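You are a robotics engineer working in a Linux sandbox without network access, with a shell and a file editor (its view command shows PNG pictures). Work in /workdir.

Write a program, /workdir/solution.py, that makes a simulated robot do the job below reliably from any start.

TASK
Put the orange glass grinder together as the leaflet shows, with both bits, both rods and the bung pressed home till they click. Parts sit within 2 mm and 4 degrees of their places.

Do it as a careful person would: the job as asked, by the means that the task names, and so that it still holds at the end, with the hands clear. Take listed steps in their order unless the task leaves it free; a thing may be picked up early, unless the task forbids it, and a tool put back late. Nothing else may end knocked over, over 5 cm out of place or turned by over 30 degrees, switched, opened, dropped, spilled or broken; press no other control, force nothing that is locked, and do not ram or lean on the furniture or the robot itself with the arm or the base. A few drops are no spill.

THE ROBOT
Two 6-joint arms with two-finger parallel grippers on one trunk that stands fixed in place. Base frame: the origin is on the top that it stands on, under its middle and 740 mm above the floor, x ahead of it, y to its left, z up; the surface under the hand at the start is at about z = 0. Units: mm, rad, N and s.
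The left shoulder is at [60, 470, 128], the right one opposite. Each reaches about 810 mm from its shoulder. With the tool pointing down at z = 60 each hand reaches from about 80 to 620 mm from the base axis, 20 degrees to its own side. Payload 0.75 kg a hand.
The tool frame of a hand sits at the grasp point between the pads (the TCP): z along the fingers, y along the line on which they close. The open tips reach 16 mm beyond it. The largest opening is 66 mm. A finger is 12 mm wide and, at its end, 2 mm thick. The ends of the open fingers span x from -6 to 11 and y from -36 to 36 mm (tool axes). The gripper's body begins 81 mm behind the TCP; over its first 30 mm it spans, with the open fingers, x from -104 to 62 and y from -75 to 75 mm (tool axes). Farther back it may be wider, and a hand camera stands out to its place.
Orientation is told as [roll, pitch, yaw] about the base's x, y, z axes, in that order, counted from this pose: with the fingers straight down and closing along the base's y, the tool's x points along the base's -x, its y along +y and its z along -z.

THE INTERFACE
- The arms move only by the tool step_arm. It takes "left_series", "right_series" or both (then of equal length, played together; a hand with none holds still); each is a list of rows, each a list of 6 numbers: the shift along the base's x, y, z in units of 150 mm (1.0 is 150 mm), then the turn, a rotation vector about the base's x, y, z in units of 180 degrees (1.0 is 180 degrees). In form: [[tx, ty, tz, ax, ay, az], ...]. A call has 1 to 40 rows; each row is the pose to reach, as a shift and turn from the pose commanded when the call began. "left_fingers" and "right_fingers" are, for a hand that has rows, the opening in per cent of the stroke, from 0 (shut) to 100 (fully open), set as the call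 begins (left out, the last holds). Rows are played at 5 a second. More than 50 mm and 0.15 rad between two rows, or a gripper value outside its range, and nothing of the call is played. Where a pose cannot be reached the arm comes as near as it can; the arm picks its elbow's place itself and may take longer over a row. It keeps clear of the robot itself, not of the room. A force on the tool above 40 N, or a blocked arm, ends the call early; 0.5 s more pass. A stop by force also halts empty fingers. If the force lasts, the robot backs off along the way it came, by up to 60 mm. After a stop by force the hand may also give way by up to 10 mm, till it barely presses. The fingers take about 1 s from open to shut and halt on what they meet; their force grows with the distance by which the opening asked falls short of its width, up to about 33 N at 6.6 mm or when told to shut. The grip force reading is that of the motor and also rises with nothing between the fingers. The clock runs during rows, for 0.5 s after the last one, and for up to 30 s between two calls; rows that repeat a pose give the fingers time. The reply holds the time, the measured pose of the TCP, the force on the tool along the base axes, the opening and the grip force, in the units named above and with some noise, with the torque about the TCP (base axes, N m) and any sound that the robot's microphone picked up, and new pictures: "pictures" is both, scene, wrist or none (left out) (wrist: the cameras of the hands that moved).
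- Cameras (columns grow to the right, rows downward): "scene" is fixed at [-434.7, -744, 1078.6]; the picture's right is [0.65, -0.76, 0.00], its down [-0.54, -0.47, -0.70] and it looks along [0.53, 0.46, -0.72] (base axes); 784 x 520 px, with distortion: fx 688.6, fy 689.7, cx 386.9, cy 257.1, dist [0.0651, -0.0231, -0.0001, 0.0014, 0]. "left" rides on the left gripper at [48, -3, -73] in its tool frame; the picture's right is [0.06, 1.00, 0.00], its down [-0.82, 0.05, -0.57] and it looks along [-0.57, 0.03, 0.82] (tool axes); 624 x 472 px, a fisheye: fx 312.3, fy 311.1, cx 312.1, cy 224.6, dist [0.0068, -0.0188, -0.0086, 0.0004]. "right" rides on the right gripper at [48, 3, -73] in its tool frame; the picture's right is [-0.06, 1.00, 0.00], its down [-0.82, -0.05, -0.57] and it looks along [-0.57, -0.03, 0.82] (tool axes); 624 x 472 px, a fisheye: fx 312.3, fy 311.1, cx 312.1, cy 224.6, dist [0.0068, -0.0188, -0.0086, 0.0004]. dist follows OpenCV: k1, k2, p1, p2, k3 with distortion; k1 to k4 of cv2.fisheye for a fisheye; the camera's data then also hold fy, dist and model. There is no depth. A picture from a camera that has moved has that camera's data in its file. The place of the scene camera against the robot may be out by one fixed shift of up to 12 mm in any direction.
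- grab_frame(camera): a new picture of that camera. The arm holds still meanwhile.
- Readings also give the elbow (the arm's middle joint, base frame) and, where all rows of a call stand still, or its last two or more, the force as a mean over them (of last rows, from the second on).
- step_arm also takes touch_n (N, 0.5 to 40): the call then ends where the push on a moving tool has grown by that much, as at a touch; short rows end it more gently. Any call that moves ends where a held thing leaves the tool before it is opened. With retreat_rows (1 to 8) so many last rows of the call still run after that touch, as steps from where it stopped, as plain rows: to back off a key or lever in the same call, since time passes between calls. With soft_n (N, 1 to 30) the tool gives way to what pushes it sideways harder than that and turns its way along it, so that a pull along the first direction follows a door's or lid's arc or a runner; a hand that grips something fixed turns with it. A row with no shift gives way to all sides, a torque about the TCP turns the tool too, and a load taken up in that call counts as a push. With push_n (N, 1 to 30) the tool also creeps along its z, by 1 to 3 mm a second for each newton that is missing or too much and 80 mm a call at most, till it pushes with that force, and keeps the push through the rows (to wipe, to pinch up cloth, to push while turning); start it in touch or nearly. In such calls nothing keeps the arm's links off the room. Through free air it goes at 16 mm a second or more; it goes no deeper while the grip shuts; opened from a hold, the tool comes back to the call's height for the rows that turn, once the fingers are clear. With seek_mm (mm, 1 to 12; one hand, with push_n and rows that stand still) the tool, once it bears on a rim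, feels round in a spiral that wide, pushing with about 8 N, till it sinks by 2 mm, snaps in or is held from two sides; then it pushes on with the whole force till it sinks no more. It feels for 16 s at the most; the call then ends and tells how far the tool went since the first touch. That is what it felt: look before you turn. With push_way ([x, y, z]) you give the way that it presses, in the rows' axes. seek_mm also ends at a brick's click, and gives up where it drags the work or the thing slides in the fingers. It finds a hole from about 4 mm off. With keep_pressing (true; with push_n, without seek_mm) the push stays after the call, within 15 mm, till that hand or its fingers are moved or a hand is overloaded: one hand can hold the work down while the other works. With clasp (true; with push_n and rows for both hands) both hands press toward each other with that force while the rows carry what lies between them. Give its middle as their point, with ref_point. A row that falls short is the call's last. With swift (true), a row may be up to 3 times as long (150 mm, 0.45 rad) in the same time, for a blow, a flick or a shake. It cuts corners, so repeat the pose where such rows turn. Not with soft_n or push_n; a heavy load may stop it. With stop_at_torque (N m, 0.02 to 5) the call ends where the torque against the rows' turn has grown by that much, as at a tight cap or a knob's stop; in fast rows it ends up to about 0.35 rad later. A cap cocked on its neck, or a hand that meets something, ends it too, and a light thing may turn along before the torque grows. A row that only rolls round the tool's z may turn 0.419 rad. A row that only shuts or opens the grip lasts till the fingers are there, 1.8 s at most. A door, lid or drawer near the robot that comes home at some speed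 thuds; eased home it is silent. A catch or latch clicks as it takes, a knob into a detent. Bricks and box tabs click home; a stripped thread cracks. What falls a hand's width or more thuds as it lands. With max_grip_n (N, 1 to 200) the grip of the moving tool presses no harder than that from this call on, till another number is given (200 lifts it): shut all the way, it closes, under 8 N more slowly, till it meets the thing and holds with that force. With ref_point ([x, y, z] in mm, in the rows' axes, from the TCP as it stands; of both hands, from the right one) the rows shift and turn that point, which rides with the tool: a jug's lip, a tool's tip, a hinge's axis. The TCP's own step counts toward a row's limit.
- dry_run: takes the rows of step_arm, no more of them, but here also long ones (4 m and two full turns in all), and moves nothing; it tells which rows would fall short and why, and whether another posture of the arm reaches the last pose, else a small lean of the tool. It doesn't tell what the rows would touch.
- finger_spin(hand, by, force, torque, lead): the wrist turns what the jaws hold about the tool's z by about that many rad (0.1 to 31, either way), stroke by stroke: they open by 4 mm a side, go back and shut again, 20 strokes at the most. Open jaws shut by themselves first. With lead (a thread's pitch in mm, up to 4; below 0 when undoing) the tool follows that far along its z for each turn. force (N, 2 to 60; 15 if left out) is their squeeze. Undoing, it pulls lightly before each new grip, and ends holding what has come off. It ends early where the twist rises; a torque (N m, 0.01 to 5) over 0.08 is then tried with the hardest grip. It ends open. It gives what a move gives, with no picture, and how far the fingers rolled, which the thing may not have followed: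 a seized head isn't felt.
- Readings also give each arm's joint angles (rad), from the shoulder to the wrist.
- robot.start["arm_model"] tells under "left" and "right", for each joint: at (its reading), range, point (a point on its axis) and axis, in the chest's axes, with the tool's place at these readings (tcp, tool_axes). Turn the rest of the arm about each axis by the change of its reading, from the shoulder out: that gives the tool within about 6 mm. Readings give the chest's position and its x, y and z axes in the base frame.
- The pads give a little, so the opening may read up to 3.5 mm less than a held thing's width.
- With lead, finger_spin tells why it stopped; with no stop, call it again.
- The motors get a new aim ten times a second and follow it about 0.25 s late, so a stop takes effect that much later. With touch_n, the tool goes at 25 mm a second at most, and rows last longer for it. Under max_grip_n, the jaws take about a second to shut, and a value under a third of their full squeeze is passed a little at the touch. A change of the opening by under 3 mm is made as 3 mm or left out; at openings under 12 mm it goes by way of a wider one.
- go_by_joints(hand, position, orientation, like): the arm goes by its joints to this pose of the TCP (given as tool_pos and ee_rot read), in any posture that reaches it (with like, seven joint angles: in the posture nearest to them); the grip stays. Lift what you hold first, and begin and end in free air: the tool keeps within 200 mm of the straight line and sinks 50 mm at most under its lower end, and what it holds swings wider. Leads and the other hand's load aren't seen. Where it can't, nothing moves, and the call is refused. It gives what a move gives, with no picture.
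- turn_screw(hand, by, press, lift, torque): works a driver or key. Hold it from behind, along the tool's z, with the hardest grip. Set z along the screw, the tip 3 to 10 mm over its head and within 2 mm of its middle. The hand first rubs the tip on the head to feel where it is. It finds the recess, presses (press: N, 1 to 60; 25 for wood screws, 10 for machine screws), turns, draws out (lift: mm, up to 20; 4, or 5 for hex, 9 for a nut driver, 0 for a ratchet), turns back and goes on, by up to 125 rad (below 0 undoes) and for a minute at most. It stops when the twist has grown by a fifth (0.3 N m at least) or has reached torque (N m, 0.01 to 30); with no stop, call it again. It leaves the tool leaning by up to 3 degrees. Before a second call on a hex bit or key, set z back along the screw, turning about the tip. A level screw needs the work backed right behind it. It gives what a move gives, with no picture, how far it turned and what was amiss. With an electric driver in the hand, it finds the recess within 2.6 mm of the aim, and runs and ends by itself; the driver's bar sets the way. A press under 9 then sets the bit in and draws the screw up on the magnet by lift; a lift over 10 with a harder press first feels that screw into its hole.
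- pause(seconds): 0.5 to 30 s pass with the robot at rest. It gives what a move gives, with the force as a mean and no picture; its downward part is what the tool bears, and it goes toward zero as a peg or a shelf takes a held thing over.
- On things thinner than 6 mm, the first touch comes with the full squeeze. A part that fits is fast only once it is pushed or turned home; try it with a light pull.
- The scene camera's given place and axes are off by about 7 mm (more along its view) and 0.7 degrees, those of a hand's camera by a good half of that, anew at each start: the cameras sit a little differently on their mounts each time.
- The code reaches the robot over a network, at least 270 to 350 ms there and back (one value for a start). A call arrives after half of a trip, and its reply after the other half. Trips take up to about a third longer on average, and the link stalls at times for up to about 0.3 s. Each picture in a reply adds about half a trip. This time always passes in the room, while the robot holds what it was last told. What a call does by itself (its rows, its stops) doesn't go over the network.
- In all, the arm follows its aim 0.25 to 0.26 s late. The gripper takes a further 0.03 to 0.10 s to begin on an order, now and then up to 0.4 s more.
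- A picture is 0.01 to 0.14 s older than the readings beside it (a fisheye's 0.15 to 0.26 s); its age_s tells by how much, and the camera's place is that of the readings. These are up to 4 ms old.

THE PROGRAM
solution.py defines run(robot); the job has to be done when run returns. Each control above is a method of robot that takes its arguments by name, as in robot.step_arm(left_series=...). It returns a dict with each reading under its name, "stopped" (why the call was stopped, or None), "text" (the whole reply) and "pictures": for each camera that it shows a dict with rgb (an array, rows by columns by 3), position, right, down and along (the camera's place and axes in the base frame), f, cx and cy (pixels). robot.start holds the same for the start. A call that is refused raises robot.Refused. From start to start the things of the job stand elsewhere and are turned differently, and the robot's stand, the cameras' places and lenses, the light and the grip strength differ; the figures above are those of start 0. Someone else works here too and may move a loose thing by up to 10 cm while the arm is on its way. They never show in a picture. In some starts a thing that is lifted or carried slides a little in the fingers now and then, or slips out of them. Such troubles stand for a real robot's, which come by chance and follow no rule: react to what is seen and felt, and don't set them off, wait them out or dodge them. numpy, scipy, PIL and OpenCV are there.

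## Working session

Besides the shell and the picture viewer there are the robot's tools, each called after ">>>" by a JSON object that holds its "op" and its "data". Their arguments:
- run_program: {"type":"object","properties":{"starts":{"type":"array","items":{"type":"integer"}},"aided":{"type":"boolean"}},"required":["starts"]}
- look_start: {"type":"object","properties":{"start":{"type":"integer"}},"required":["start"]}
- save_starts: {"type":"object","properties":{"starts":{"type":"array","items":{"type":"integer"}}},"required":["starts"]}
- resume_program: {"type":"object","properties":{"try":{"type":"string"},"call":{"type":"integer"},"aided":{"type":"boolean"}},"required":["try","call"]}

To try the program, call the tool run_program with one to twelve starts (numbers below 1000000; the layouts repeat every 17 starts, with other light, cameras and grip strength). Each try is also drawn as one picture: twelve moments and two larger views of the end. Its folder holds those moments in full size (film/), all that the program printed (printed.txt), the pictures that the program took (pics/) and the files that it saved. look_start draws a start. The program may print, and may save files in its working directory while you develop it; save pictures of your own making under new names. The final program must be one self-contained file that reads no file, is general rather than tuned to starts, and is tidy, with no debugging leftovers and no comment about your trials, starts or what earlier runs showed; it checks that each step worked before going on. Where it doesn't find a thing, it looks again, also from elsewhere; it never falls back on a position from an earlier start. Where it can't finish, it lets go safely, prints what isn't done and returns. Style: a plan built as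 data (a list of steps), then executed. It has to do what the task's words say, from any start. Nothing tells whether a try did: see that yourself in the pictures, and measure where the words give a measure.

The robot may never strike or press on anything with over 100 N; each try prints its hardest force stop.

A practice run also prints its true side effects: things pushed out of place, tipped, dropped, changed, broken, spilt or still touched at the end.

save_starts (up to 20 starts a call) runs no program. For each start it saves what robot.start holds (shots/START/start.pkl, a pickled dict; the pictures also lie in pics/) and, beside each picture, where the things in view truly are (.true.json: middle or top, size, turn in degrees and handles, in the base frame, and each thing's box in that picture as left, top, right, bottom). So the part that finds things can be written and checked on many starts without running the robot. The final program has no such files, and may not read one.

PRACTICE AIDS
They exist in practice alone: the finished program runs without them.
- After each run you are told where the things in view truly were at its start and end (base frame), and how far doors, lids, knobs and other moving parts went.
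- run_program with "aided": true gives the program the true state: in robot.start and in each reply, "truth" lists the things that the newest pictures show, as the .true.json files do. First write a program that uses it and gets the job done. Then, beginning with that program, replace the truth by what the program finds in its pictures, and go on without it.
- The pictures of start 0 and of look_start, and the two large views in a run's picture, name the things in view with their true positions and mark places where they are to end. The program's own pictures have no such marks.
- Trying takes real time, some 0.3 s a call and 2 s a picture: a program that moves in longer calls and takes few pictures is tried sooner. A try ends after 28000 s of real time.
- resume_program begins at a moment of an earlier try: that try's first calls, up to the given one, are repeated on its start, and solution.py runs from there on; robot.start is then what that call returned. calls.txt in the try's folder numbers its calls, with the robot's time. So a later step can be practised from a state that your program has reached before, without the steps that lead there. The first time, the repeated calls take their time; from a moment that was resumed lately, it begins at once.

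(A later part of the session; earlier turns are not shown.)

View /workdir/tmp/m0.png

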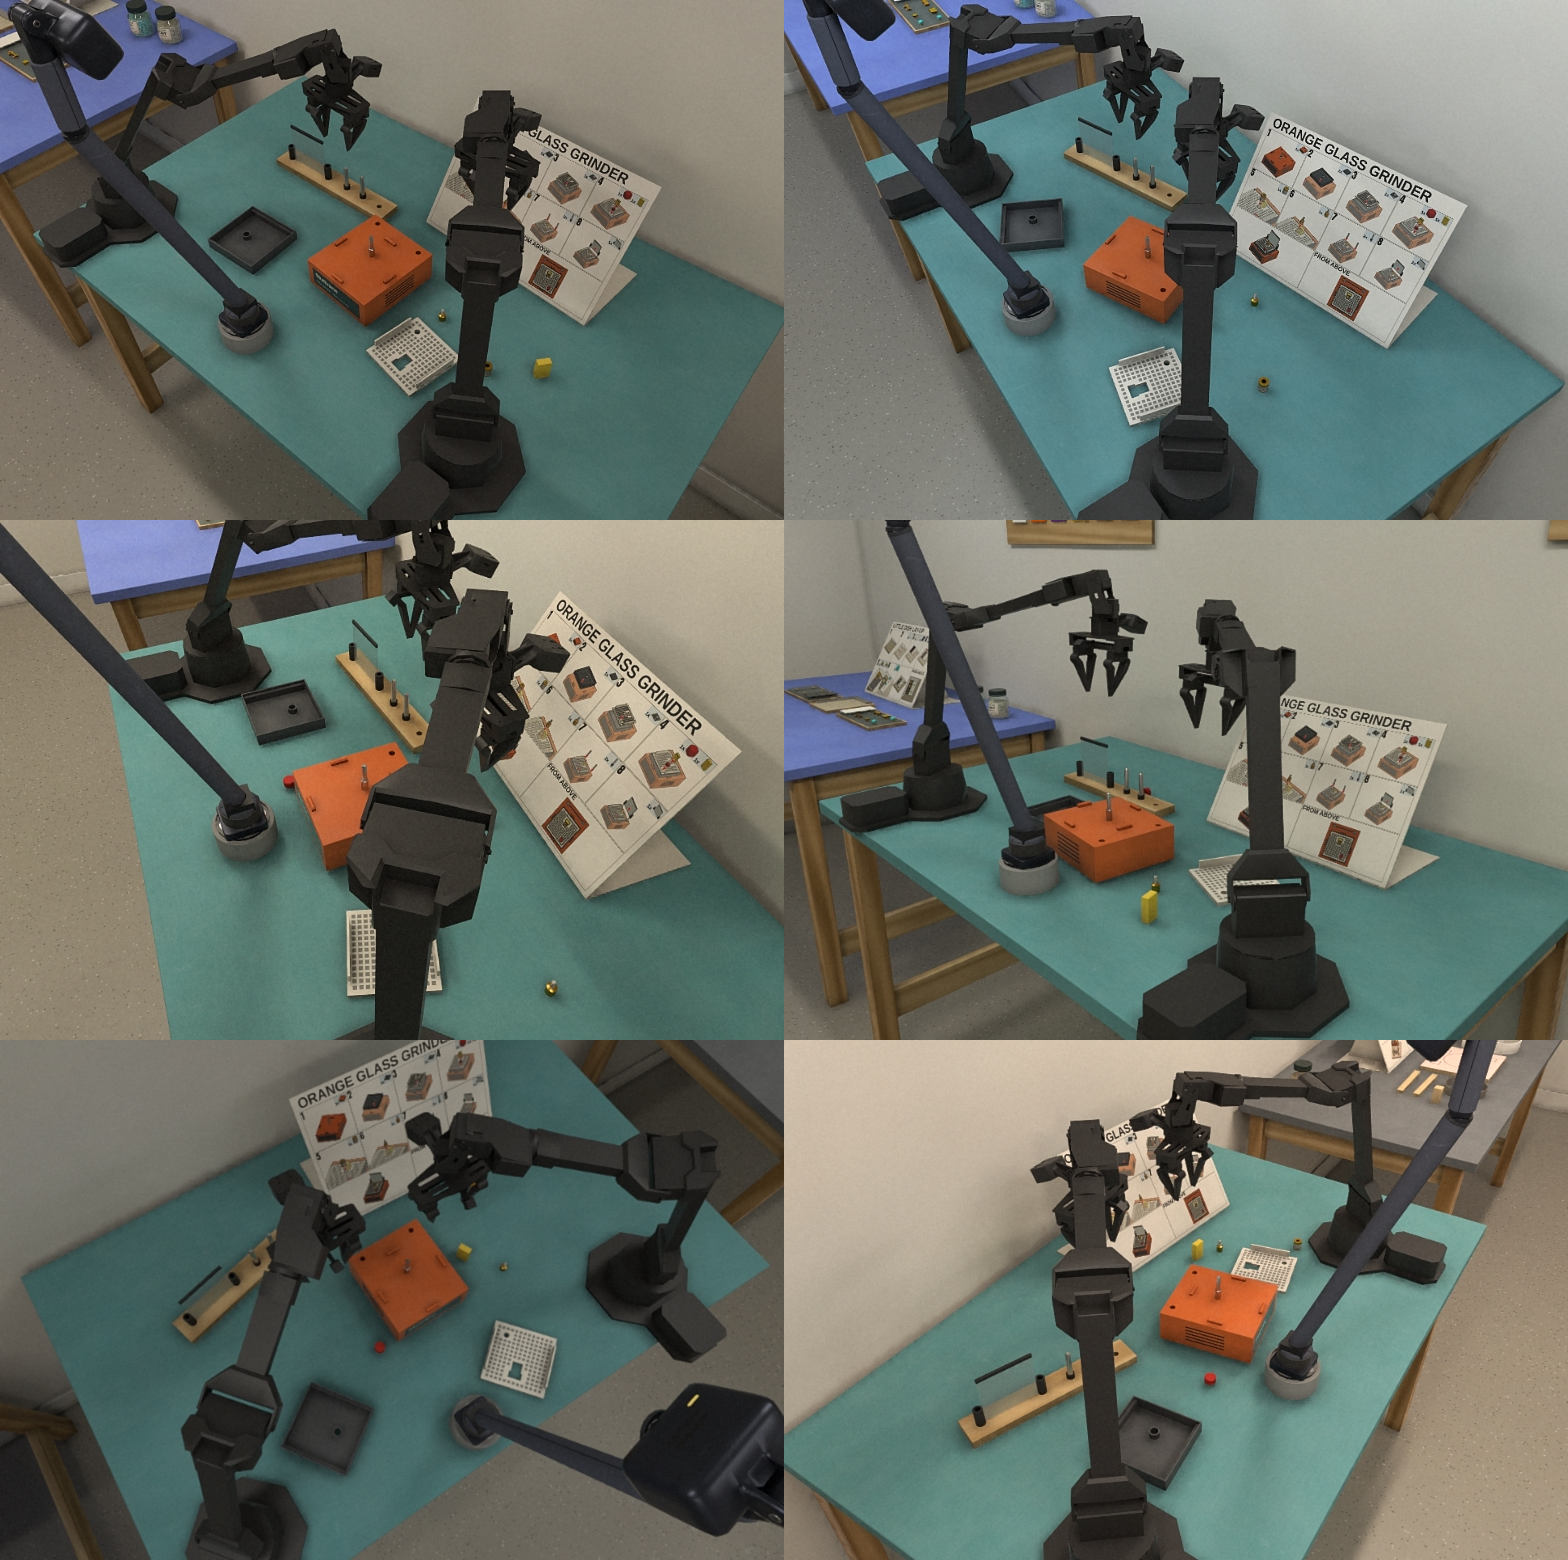

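View /workdir/tmp/m1.png

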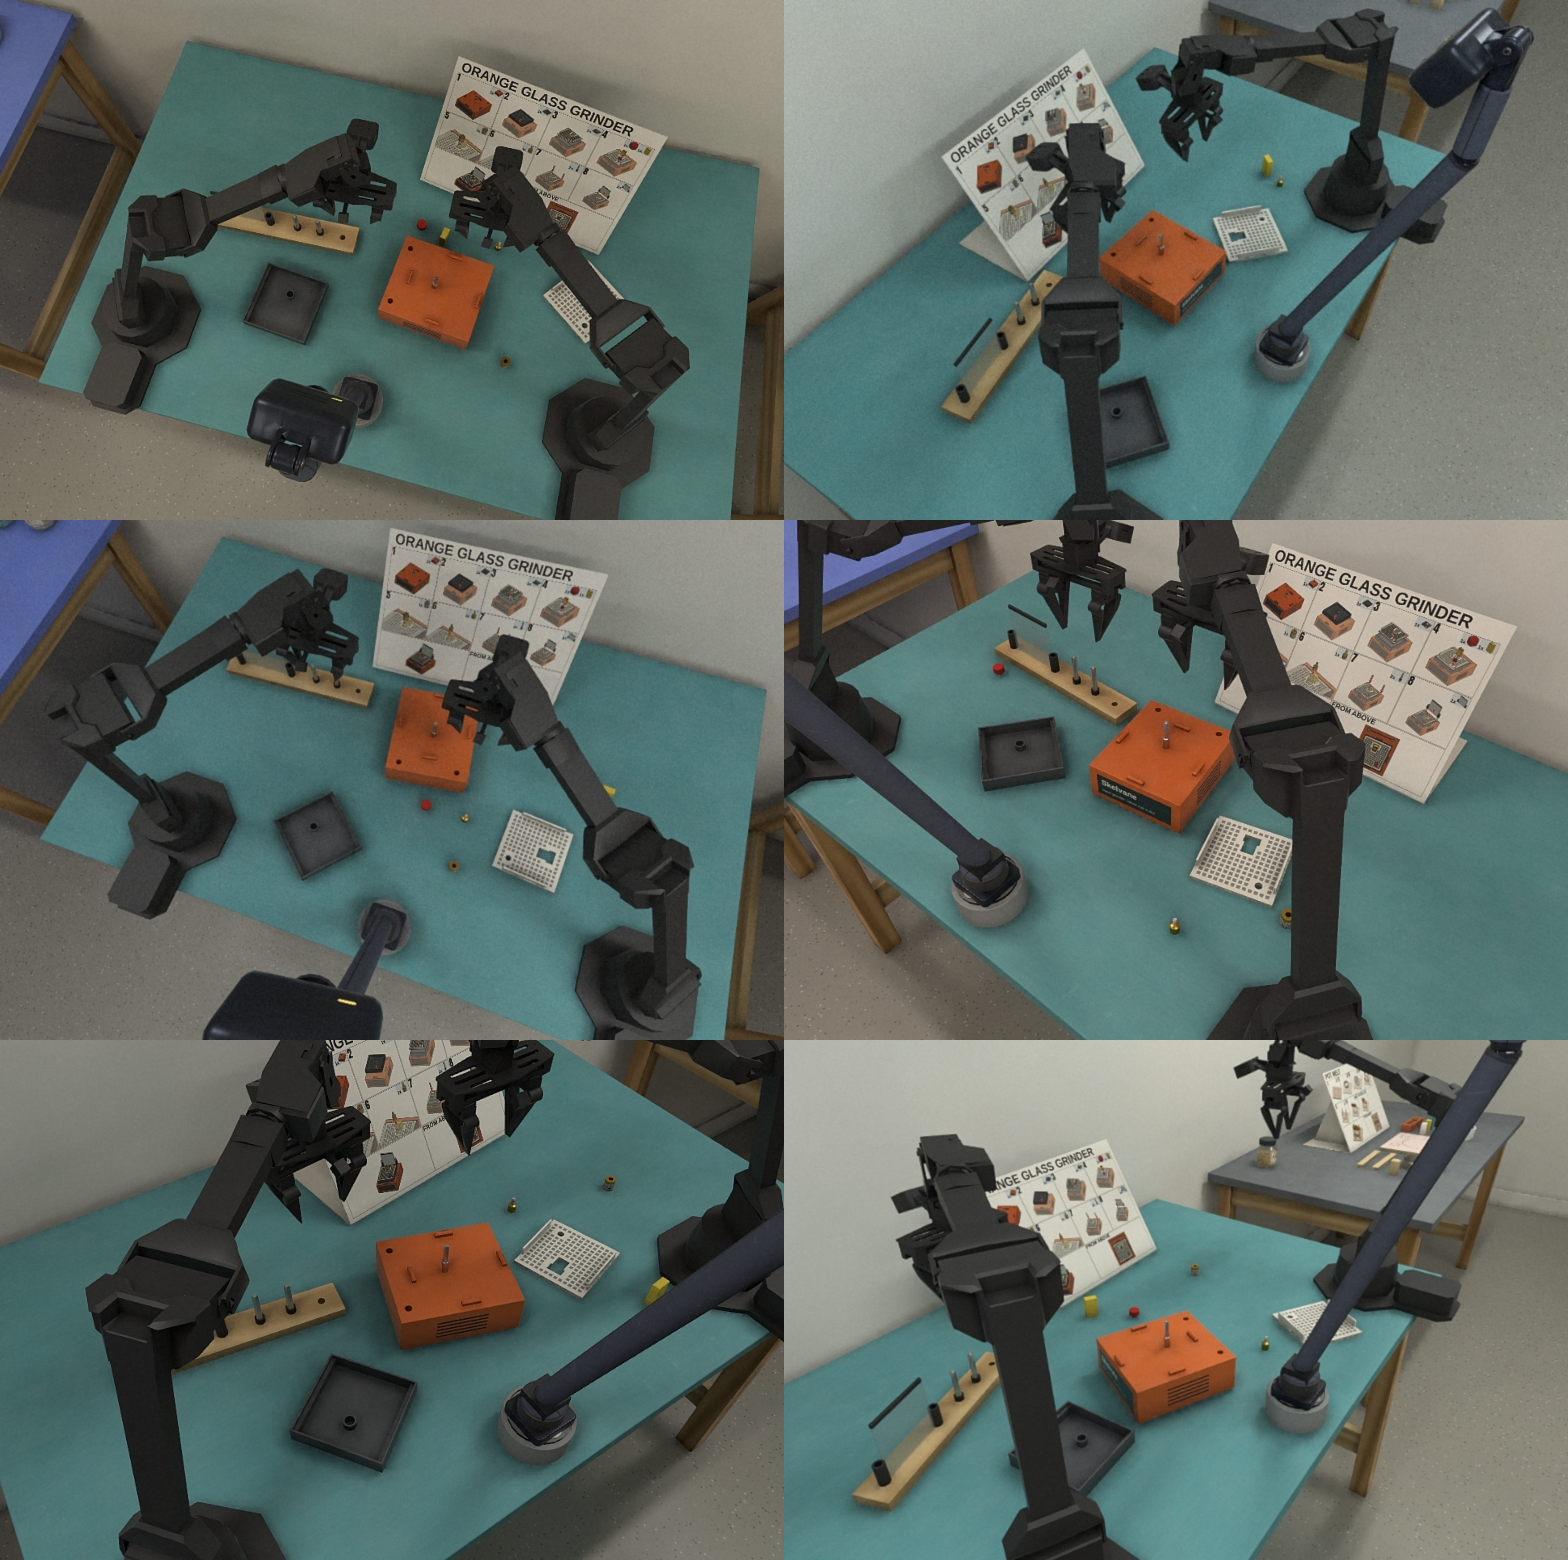

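View /workdir/tmp/m2.png

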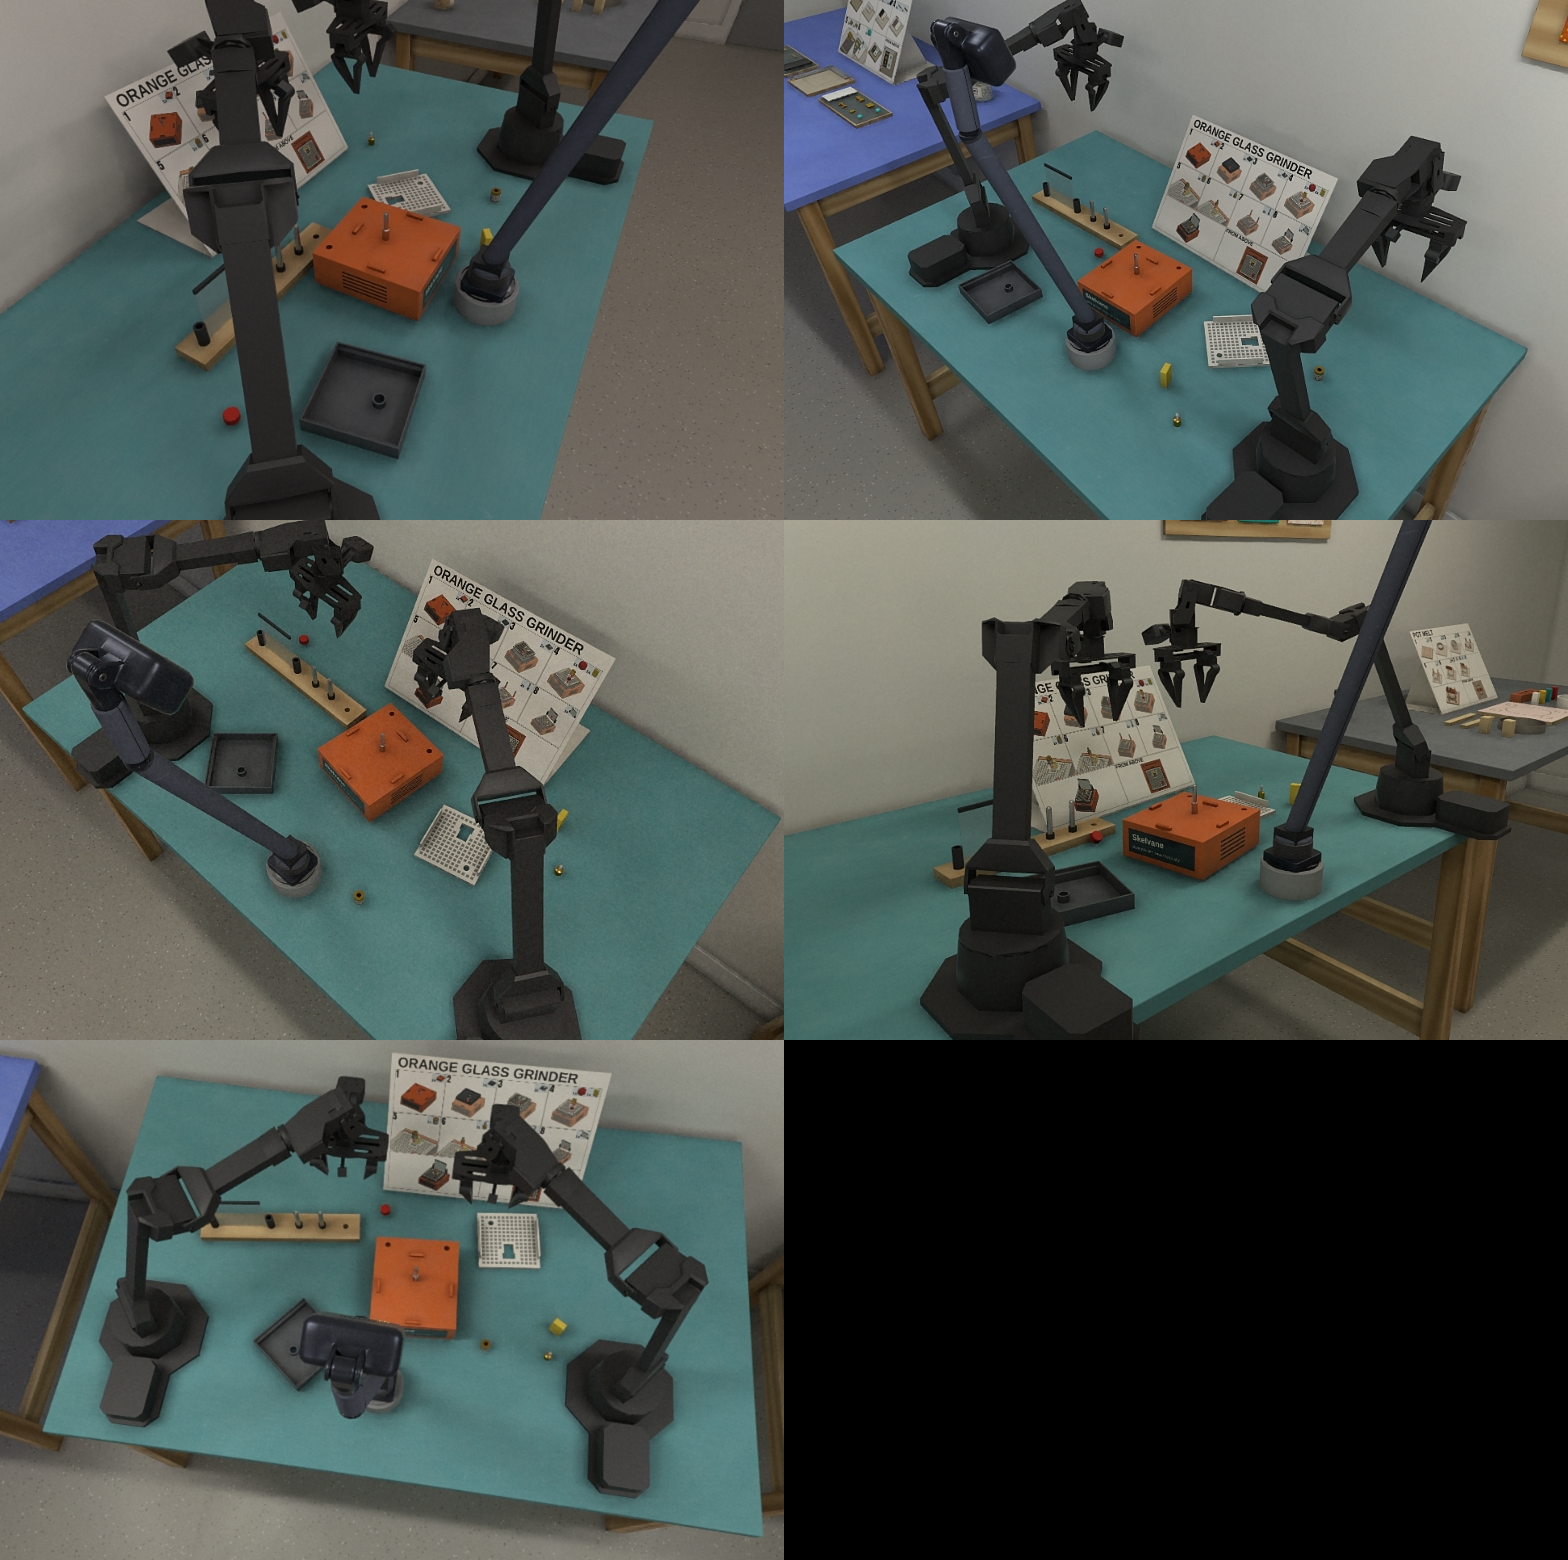

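```bash
cd /workdir; mkdir -p dev; cat > dev/lib0.py <<'EOF'
import numpy as np, cv2, pickle, time, os
from scipy.spatial.transform import Rotation as Rot
R0=np.diag([-1.,1,-1])
def rz(a): return Rot.from_euler('z',a).as_matrix()
def ry(a): return Rot.from_euler('y',a).as_matrix()
def rx(a): return Rot.from_euler('x',a).as_matrix()
D=np.pi/180
class Bot:
    def __init__(s,robot):
        s.r=robot; s.last=robot.start; s.log=[]
    def pose(s,h):
        return np.array(s.last[h+'_tool_pos'],float), Rot.from_euler('xyz',s.last[h+'_ee_rot']).as_matrix()@R0
    def step(s,**k):
        s.last=s.r.step_arm(**k)
        if s.last['stopped']: print('STOP',s.last['stopped'])
        return s.last
    def move(s,h,p=None,R=None,step=25,ang=0.12,hold=1,fingers=None,**k):
        p0,Rc=s.pose(h)
        d=np.zeros(3) if p is None else np.array(p,float)-p0
        w=np.zeros(3) if R is None else Rot.from_matrix(R@Rc.T).as_rotvec()
        n=int(max(1,np.ceil(np.linalg.norm(d)/step),np.ceil(np.linalg.norm(w)/ang)))
        n=min(n,40-hold)
        rows=[list(np.r_[d/150,w/np.pi]*min(1,(i+1)/n)) for i in range(n+hold)]
        k[h+'_series']=[[float(x) for x in r] for r in rows]
        if fingers is not None: k[h+'_fingers']=fingers
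        return s.step(**k)
    def shot(s,cam,tag=''):
        r=s.r.grab_frame(camera=cam)
        s.log.append((tag,cam,r,s.last))
        return r
    def save(s,name='log.pkl'):
        pickle.dump(s.log,open(name,'wb'))
EOF
cat > dev/e1.py <<'EOF'
def run(robot):
    b=Bot(robot)
    print(os.getcwd(), os.listdir('.'), os.path.exists('/workdir/dev'), os.cpu_count())
    T=robot.start['truth']
    print(type(T), T)
    th=T['things'] if isinstance(T,dict) else T
    L=[t for t in th if t['name']=='grinder leaflet'][0]
    c=np.array(L['centre']); yaw=(L['yaw']+90)*D
    Rl=rz(yaw)
    h='right'
    R=Rl@ry(-35*D)@R0
    camoff=np.array([48,3,-73.])
    first=True
    for v in (0.75,0.48,0.2):
      for u in ((-150,-50,50,150) if v>0.3 else (-100,100)):
        P=np.array([c[0],c[1],0])+Rl@np.array([-96+135*v,u,265*v])
        n=Rl@np.array([-np.cos(27*D),0,np.sin(27*D)])
        C=P+n*135+np.array([0,0,20])
        p=C-R@camoff
        if v<0.3: p[2]+=50
        r=b.move(h,p,R,hold=3)
        if first: print(r['text']); first=False
        print(np.round(p),r[h+'_tool_pos'],r[h+'_ee_rot'],r[h+'_force'])
        g=b.shot(h)
    print(g.keys(), g['text'])
    b.save()
EOF
cat dev/lib0.py dev/e1.py > solution.py
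```

```text
(no output)
```

>>> {"op": "run_program", "data": {"starts": [1], "aided": true}}

```text
start 1: the program ran to its end; ended at 35 s after 20 calls; force stops 0; side effects: none; picture: runs/003_start1/film.png
truly, at the start (base frame, mm): grinder motor base middle [244.0, -48.0, 63.0], turned -155.0 degrees; grinder water pan middle [117.0, 228.0, 13.0], turned -27.0 degrees; grinder work grid middle [111.0, -276.0, 12.0], turned 76.0 degrees; wick sponge middle [277.0, -201.0, 23.0], turned 143.0 degrees; splash shield middle [352.0, 343.0, 69.0], turned -71.0 degrees; large grinding bit middle [274.0, -390.0, 11.0], turned -95.0 degrees; small grinding bit middle [387.0, -225.0, 15.0], turned -29.0 degrees; filler bung middle [397.0, -46.0, 10.0], turned 143.0 degrees; shield rod middle [391.0, 229.0, 42.0], turned -71.0 degrees; shield rod middle [407.0, 182.0, 42.0], turned -71.0 degrees; draining stand middle [378.0, 267.0, 16.0], turned -71.0 degrees; grinder leaflet middle [569.0, -228.0, 133.0], turned -78.0 degrees
truly, at the end (base frame, mm): grinder motor base middle [244.0, -48.0, 63.0], turned -155.0 degrees; grinder water pan middle [117.0, 228.0, 13.0], turned -27.0 degrees; grinder work grid middle [111.0, -276.0, 12.0], turned 76.0 degrees; wick sponge middle [277.0, -201.0, 23.0], turned 143.0 degrees; splash shield middle [352.0, 343.0, 69.0], turned -71.0 degrees; large grinding bit middle [274.0, -390.0, 11.0], turned -95.0 degrees; small grinding bit middle [387.0, -225.0, 15.0], turned -29.0 degrees; filler bung middle [397.0, -46.0, 10.0], turned 143.0 degrees; shield rod middle [391.0, 229.0, 42.0], turned -71.0 degrees; shield rod middle [407.0, 182.0, 42.0], turned -71.0 degrees; grinder leaflet middle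 [569.0, -228.0, 133.0], turned -78.0 degrees; draining stand middle [378.0, 267.0, 16.0], turned -71.0 degrees
': [14.0, 14.0, 29.0], 'yaw': -29.0, 'tilt': 0, 'foot_top_z': [0.0, 29.0]}, {'name': 'filler bung', 'centre': [397.0, -46.0, 10.0], 'size': [22.0, 22.0, 19.0], 'yaw': 143.0, 'tilt': 0, 'foot_top_z': [0.0, 19.0]}, {'name': 'shield rod', 'centre': [391.0, 229.0, 42.0], 'size': [16.0, 16.0, 75.0], 'yaw': -71.0, 'tilt': 0, 'foot_top_z': [4.0, 79.0]}, {'name': 'shield rod', 'centre': [407.0, 182.0, 42.0], 'size': [16.0, 16.0, 75.0], 'yaw': -71.0, 'tilt': 0, 'foot_top_z': [4.0, 79.0]}, {'name': 'draining stand', 'centre': [378.0, 267.0, 16.0], 'size': [340.0, 60.0, 32.0], 'yaw': -71.0, 'tilt': 0, 'foot_top_z': [0.0, 32.0]}, {'name': 'grinder leaflet', 'centre': [569.0, -228.0, 133.0], 'size': [420.0, 193.0, 265.0], 'yaw': -78.0, 'tilt': 0, 'foot_top_z': [0.0, 265.0]}]
clock: 4.3
left_tool_pos: [329.1, 130.8, 250.1]
left_ee_rot: [0.009, 0.009, -0.002]
left_force: [-2.9, 3.9, -4.0]
left_mean force: [-2.64, 3.23, -3.6]
left_moment: [-0.14, -0.18, 0.02]
left_grip_width: 66.0
left_finger_force: 0.0
left_joint angles: [0.899, 0.278, 0.0, 1.127, 0.002, 1.749, 0.895]
left_elbow: [147.0, 361.1, 400.0]
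right_tool_pos: [564.9, -383.3, 251.0]
right_ee_rot: [0.019, -0.611, 0.211]
right_force: [-4.7, 0.4, 0.1]
right_mean force: [-4.45, -0.09, 0.42]
right_moment: [-0.11, 0.23, 0.0]
right_grip_width: 66.0
right_finger_force: 0.0
right_joint angles: [0.148, 0.131, 0.0, 1.45, 0.066, 0.953, -0.091]
right_elbow: [157.1, -455.0, 418.0]
right joints allow a turn about the tool's z of: [3.142, -2.967]
chest position: [0.2, 0.1, 128.1]
chest axes: [[1.0, 0.0, 0.0], [0.0, 1.0, 0.0], [0.0, 0.0, 1.0]]
[ 568. -385.  248.] [564.9, -383.3, 251.0] [0.019, -0.611, 0.211] [-4.7, 0.4, 0.1]
[ 547. -287.  248.] [546.8, -291.7, 244.7] [-0.005, -0.609, 0.21] [-10.5, -5.6, -4.8]
[ 526. -189.  248.] [527.2, -187.1, 249.0] [-0.004, -0.611, 0.213] [-9.8, -7.7, -5.6]
[505. -91. 248.] [504.9, -93.0, 247.6] [0.001, -0.607, 0.208] [-10.2, -11.6, -6.4]
[ 532. -392.  176.] [534.7, -390.0, 165.4] [0.007, -0.588, 0.206] [10.7, 2.9, 0.7]
[ 511. -294.  176.] [508.0, -297.4, 173.4] [-0.01, -0.609, 0.211] [0.2, -1.4, -5.1]
[ 490. -197.  176.] [491.7, -194.6, 192.1] [0.002, -0.64, 0.204] [-7.2, -7.4, -3.2]
[470. -99. 176.] [468.8, -101.0, 176.1] [-0.003, -0.615, 0.22] [-7.9, -9.7, -2.2]
[ 485. -351.  152.] [486.6, -347.2, 142.2] [0.007, -0.587, 0.206] [9.8, 4.4, -1.2]
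[ 443. -156.  152.] [440.8, -159.2, 159.7] [0.0, -0.628, 0.206] [-6.1, -7.6, -2.4]
dict_keys(['stopped', 'text', 'taken', 'truth', 'pictures']) taken
```

```bash
cd /workdir; ls -R runs/003_start1 | head -70; cat runs/003_start1/calls.txt | head; head -c 400 runs/003_start1/printed.txt
```

```text
runs/003_start1:
calls.txt
film
film.png
log.pkl
pics
printed.txt
solution.py

runs/003_start1/film:
00_0s.png
01_7s.png
02_7s.png
03_13s.png
04_13s.png
05_18s.png
06_18s.png
07_24s.png
08_24s.png
09_31s.png
10_31s.png
11_35s.png

runs/003_start1/pics:
000_left.json
000_left.png
000_right.json
000_right.png
000_scene.json
000_scene.png
002_right.json
002_right.png
005_right.json
005_right.png
007_right.json
007_right.png
010_right.json
010_right.png
012_right.json
012_right.png
015_right.json
015_right.png
018_right.json
018_right.png
020_right.json
020_right.png
023_right.json
023_right.png
025_right.json
025_right.png
1 4.3 s step_arm
2 4.7 s grab_frame
3 7.1 s step_arm
4 7.5 s grab_frame
5 10.2 s step_arm
6 10.6 s grab_frame
7 13.0 s step_arm
8 13.4 s grab_frame
9 17.7 s step_arm
10 18.1 s grab_frame
/workdir/runs/003_start1 ['.link', 'solution.py', 'printed.txt', 'pics'] True 2
<class 'list'> [{'name': 'grinder motor base', 'centre': [244.0, -48.0, 63.0], 'size': [170.0, 190.0, 126.0], 'yaw': -155.0, 'tilt': 0, 'foot_top_z': [0.0, 126.0]}, {'name': 'grinder water pan', 'centre': [117.0, 228.0, 13.0], 'size': [136.0, 136.0, 26.0], 'yaw': -27.0, 'tilt': 0, 'foot_top_z': [0.0, 26.0]}, {'name': '
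```

```bash
cd /workdir; cat > dev/view.py <<'EOF'
import cv2, numpy as np, json, glob, sys
def undist(path,f=420,size=(760,560),rot=True,tilt=0):
    j=json.load(open(path[:-4]+'.json')); im=cv2.imread(path)
    K=np.array([[j['f'],0,j['cx']],[0,j['fy'],j['cy']],[0,0,1]])
    Kn=np.array([[f,0,size[0]/2],[0,f,size[1]/2],[0,0,1]])
    R=cv2.Rodrigues(np.array([tilt,0,0.]))[0]
    m=cv2.fisheye.initUndistortRectifyMap(K,np.array(j['dist']),R,Kn,size,cv2.CV_32FC1)
    o=cv2.remap(im,m[0],m[1],cv2.INTER_CUBIC)
    return o[::-1,::-1] if rot else o
def grid(ims,n):
    ims=list(ims)
    while len(ims)%n: ims.append(ims[0]*0)
    return np.vstack([np.hstack(ims[i:i+n]) for i in range(0,len(ims),n)])
EOF
cd dev; python3 -c "
from view import *
fs=sorted(glob.glob('../runs/003_start1/pics/0*_right.png'))[1:]
ims=[cv2.convertScaleAbs(undist(f,f=600,size=(760,640),tilt=-0.05),alpha=1.5) for f in fs]
cv2.imwrite('../tmp/a.png',grid([ims[3],ims[2],ims[1],ims[0]],2))
cv2.imwrite('../tmp/b.png',grid([ims[7],ims[6],ims[5],ims[4]],2))
cv2.imwrite('../tmp/c.png',grid([ims[9],ims[8]],2))
"
```

```text
(no output)
```

View /workdir/tmp/a.png

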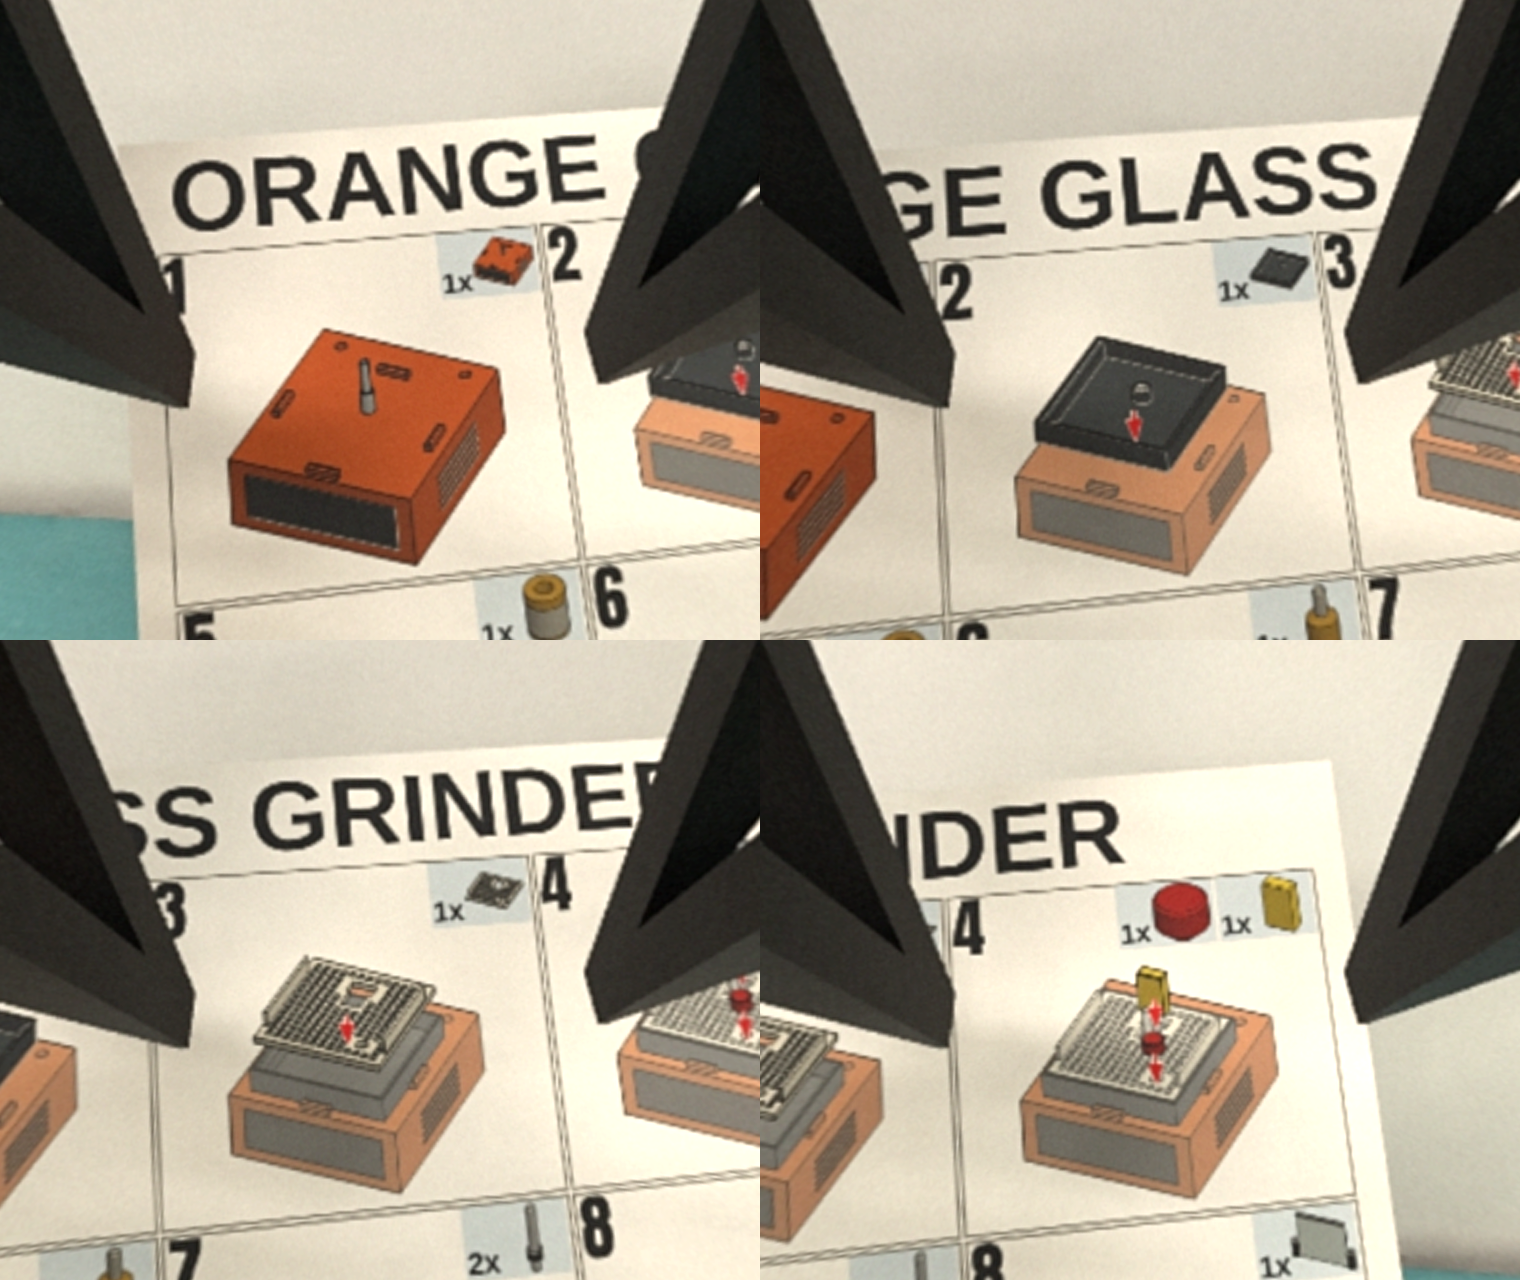

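View /workdir/tmp/b.png

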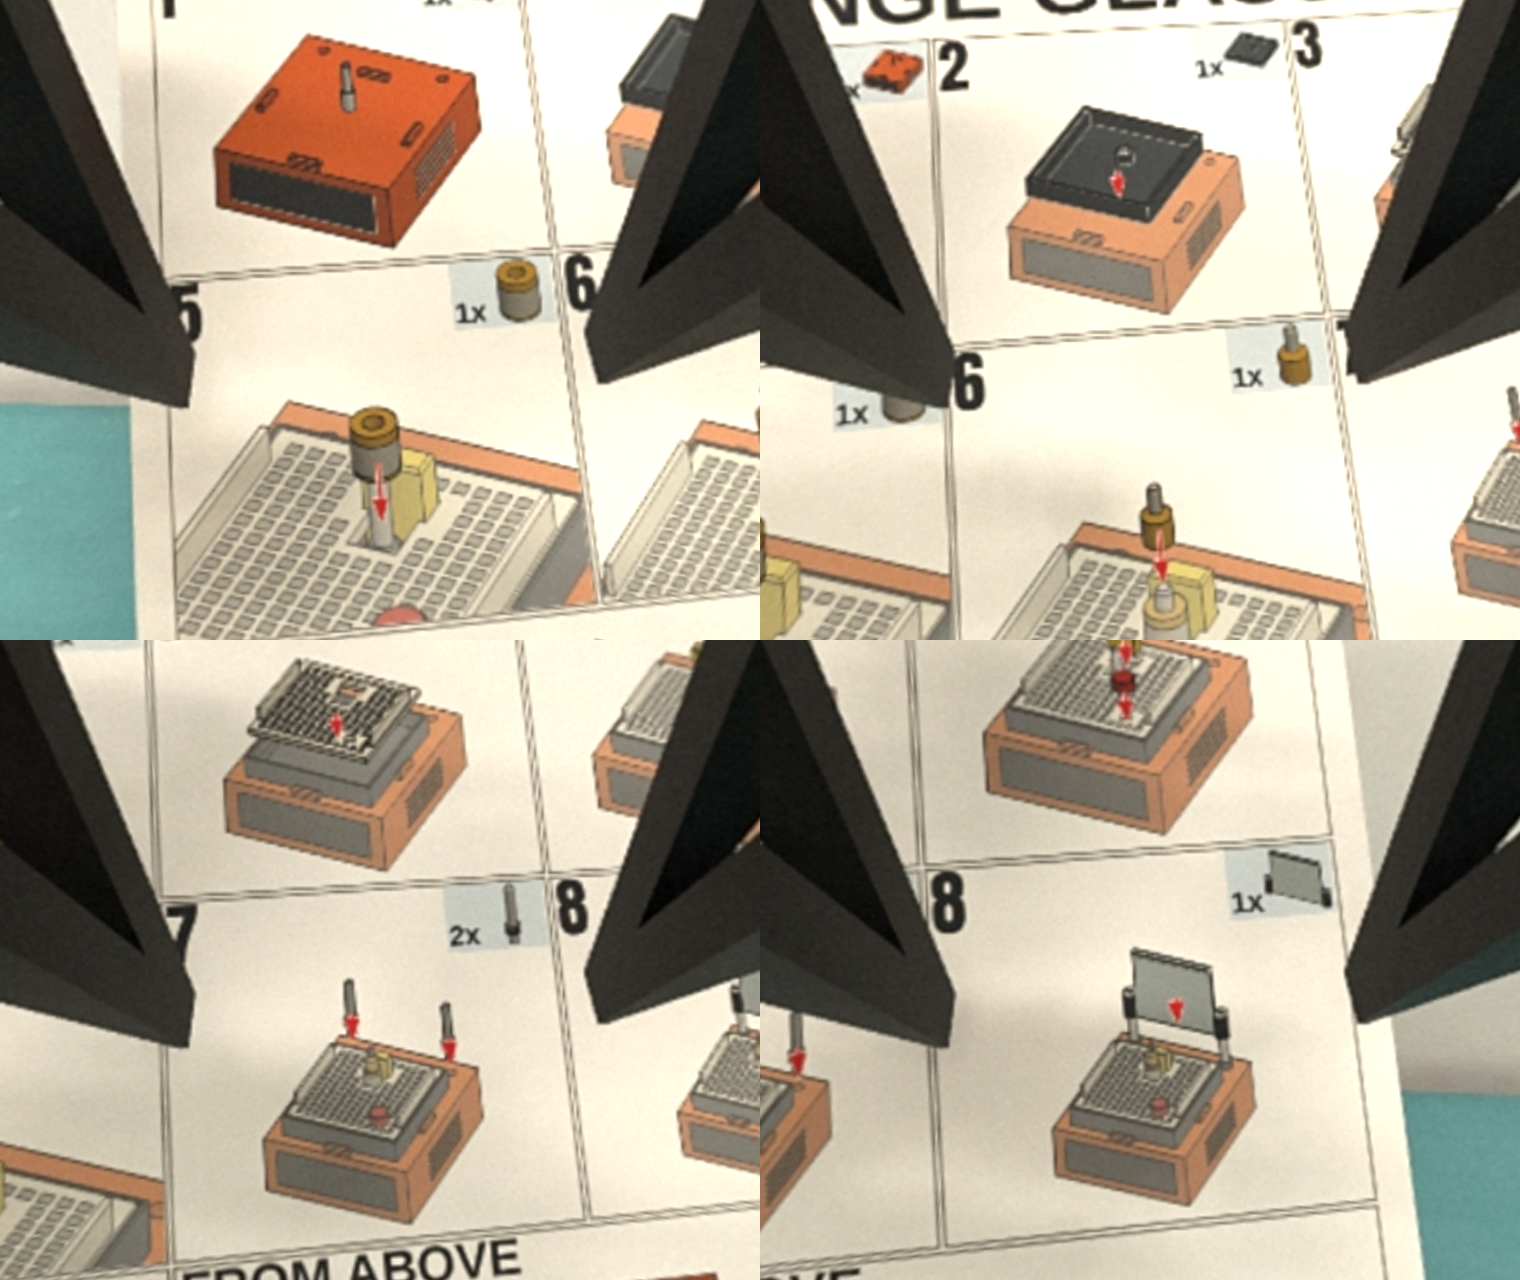

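View /workdir/tmp/c.png

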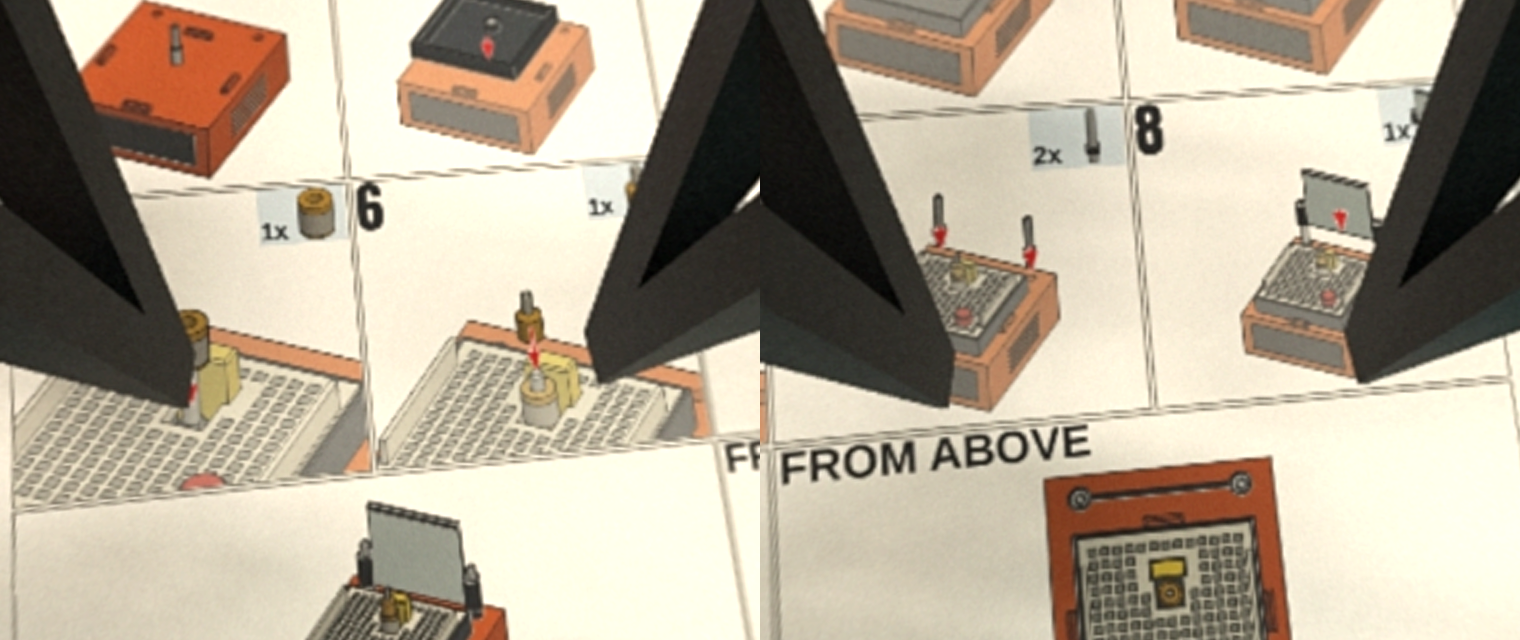

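```bash
cd /workdir; cat > dev/e2.py <<'EOF'
def run(robot):
    b=Bot(robot)
    th=robot.start['truth']
    def get(n): return [t for t in th if n in t['name']][0]
    camoff=np.array([48,3,-73.])
    def look(h,P,dist,yaw,pitch,tag,down=25,zmin=35):
        # ray from camera that is `down` deg from tool z towards -x
        R=rz(yaw*D)@ry(-pitch*D)@R0
        d=R@np.array([-np.sin(down*D),0,np.cos(down*D)])
        p=np.array(P,float)-d*dist-R@camoff
        p0,_=b.pose(h)
        if np.linalg.norm((p-p0)[:2])>60 or 1:
            z=max(p0[2],p[2],170)
            if z>p0[2]+5: b.move(h,[p0[0],p0[1],z],step=40,hold=0)
            b.move(h,[p[0],p[1],z],R,step=40,ang=0.14,hold=0)
        r=b.move(h,p,R,hold=2)
        print(tag,np.round(p),r[h+'_tool_pos'],r[h+'_ee_rot'],r[h+'_force'])
        b.shot(h,tag)
    b.move('left',[300,300,250])
    c=np.array(get('base')['centre'])
    look('right',[c[0],c[1],80],270,0,-25,'base',down=22)
    look('right',[c[0],c[1],100],160,0,0,'base')
    look('right',[c[0],c[1],100],160,70,0,'base')
    look('right',[c[0],c[1],70],230,70,20,'base')
    for n,dist in (('grid',190),('sponge',150),('large',135),('small',135)):
        c=np.array(get(n)['centre'])
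        look('right',c,dist,0 if n!='small' else 0,-25,n)
        look('right',c,dist,70 if n!='small' else -30,20,n)
    b.move('right',[250,-350,250],R0)
    c=np.array(get('pan')['centre'])
    look('left',c,200,0,-25,'pan',down=22)
    look('left',c,170,-60,15,'pan')
    c=np.array(get('splash')['centre'])
    look('left',c,170,20,35,'shield')
    look('left',c+[0,0,30],170,20,-15,'shield')
    c=np.array(get('rod')['centre'])
    look('left',c+[8,-25,0],150,20,35,'rod')
    look('left',c+[8,-25,0],180,20,-15,'rod')
    c=np.array(get('bung')['centre'])
    look('left',c,140,-70,0,'bung')
    look('left',c,140,-70,30,'bung')
    b.save()
EOF
cat dev/lib0.py dev/e2.py > solution.py
```

```text
(no output)
```

>>> {"op": "run_program", "data": {"starts": [1], "aided": true}}

```text
start 1: the program ran to its end; ended at 126 s after 77 calls; force stops 0; side effects: none; picture: runs/004_start1/film.png
truly, at the start (base frame, mm): grinder motor base middle [244.0, -48.0, 63.0], turned -155.0 degrees; grinder water pan middle [117.0, 228.0, 13.0], turned -27.0 degrees; grinder work grid middle [111.0, -276.0, 12.0], turned 76.0 degrees; wick sponge middle [277.0, -201.0, 23.0], turned 143.0 degrees; splash shield middle [352.0, 343.0, 69.0], turned -71.0 degrees; large grinding bit middle [274.0, -390.0, 11.0], turned -95.0 degrees; small grinding bit middle [387.0, -225.0, 15.0], turned -29.0 degrees; filler bung middle [397.0, -46.0, 10.0], turned 143.0 degrees; shield rod middle [391.0, 229.0, 42.0], turned -71.0 degrees; shield rod middle [407.0, 182.0, 42.0], turned -71.0 degrees; draining stand middle [378.0, 267.0, 16.0], turned -71.0 degrees; grinder leaflet middle [569.0, -228.0, 133.0], turned -78.0 degrees
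truly, at the end (base frame, mm): grinder motor base middle [244.0, -48.0, 63.0], turned -155.0 degrees; grinder water pan middle [117.0, 228.0, 13.0], turned -27.0 degrees; grinder work grid middle [111.0, -276.0, 12.0], turned 76.0 degrees; wick sponge middle [277.0, -201.0, 23.0], turned 143.0 degrees; splash shield middle [352.0, 343.0, 69.0], turned -71.0 degrees; large grinding bit middle [274.0, -390.0, 11.0], turned -95.0 degrees; small grinding bit middle [387.0, -225.0, 15.0], turned -29.0 degrees; filler bung middle [397.0, -46.0, 10.0], turned 143.0 degrees; shield rod middle [391.0, 229.0, 42.0], turned -71.0 degrees; shield rod middle [407.0, 182.0, 42.0], turned -71.0 degrees; draining stand middle [378.0, 267.0, 16.0], turned -71.0 degrees; grinder leaflet middle [578.0, -226.0, 133.0], turned -78.0 degrees
base [271. -51. 263.] [269.9, -52.8, 263.1] [0.003, 0.438, -0.002] [-10.1, -14.9, -8.4]
base [224. -51. 172.] [222.3, -54.9, 169.9] [0.0, -0.004, 0.002] [6.6, 13.1, 2.4]
base [240. -67. 172.] [242.7, -66.6, 171.6] [0.003, 0.003, 1.229] [6.4, 12.4, 3.2]
base [ 215. -136.  180.] [214.2, -138.7, 180.0] [-0.001, -0.358, 1.222] [4.4, 9.1, 1.7]
grid [ 124. -279.  116.] [120.0, -281.6, 120.8] [0.015, 0.422, -0.003] [-0.1, 1.1, 4.8]
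grid [  92. -337.   94.] [91.5, -338.4, 95.6] [0.003, -0.372, 1.231] [0.8, -5.8, 5.5]
sponge [ 290. -204.   87.] [292.3, -201.6, 90.2] [0.004, 0.436, -0.009] [1.1, 1.1, 3.8]
sponge [ 268. -236.   77.] [266.5, -237.4, 85.2] [-0.014, -0.374, 1.229] [0.7, -1.1, 4.1]
large [ 287. -393.   60.] [290.2, -393.7, 63.8] [-0.005, 0.433, -0.009] [0.3, 0.7, 4.1]
large [ 268. -415.   54.] [266.0, -415.9, 61.6] [-0.014, -0.36, 1.231] [0.0, -0.3, 5.8]
small [ 400. -228.   64.] [399.6, -224.7, 72.5] [0.007, 0.427, 0.007] [0.5, 1.1, 11.0]
small [ 364. -215.   58.] [359.5, -216.2, 72.1] [0.042, -0.365, -0.536] [0.0, 1.9, 3.5]
pan [140. 225. 126.] [134.5, 229.2, 131.0] [-0.007, 0.44, -0.002] [-1.0, -0.4, 2.0]
pan [ 92. 265.  85.] [92.0, 266.5, 86.8] [-0.007, -0.283, -1.061] [-0.9, -0.2, 5.1]
shield [291. 318. 122.] [293.8, 315.2, 128.6] [-0.009, -0.613, 0.36] [-0.8, -2.8, 5.6]
shield [351. 339. 183.] [351.5, 338.9, 184.1] [-0.002, 0.269, 0.354] [-8.6, 1.8, -4.2]
rod [354. 185.  85.] [358.0, 179.9, 91.0] [-0.01, -0.621, 0.352] [1.7, -2.3, 4.0]
rod [396. 200. 136.] [398.7, 197.0, 141.2] [-0.007, 0.267, 0.349] [2.3, -2.1, 4.5]
bung [390. -37.  64.] [388.7, 14.8, 120.1] [-0.049, 0.068, -0.904] [-1.9, 1.2, 0.6]
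bung [382. -13.  51.] [381.5, -11.2, 73.1] [0.011, -0.559, -1.229] [2.4, -2.0, 4.1]
```

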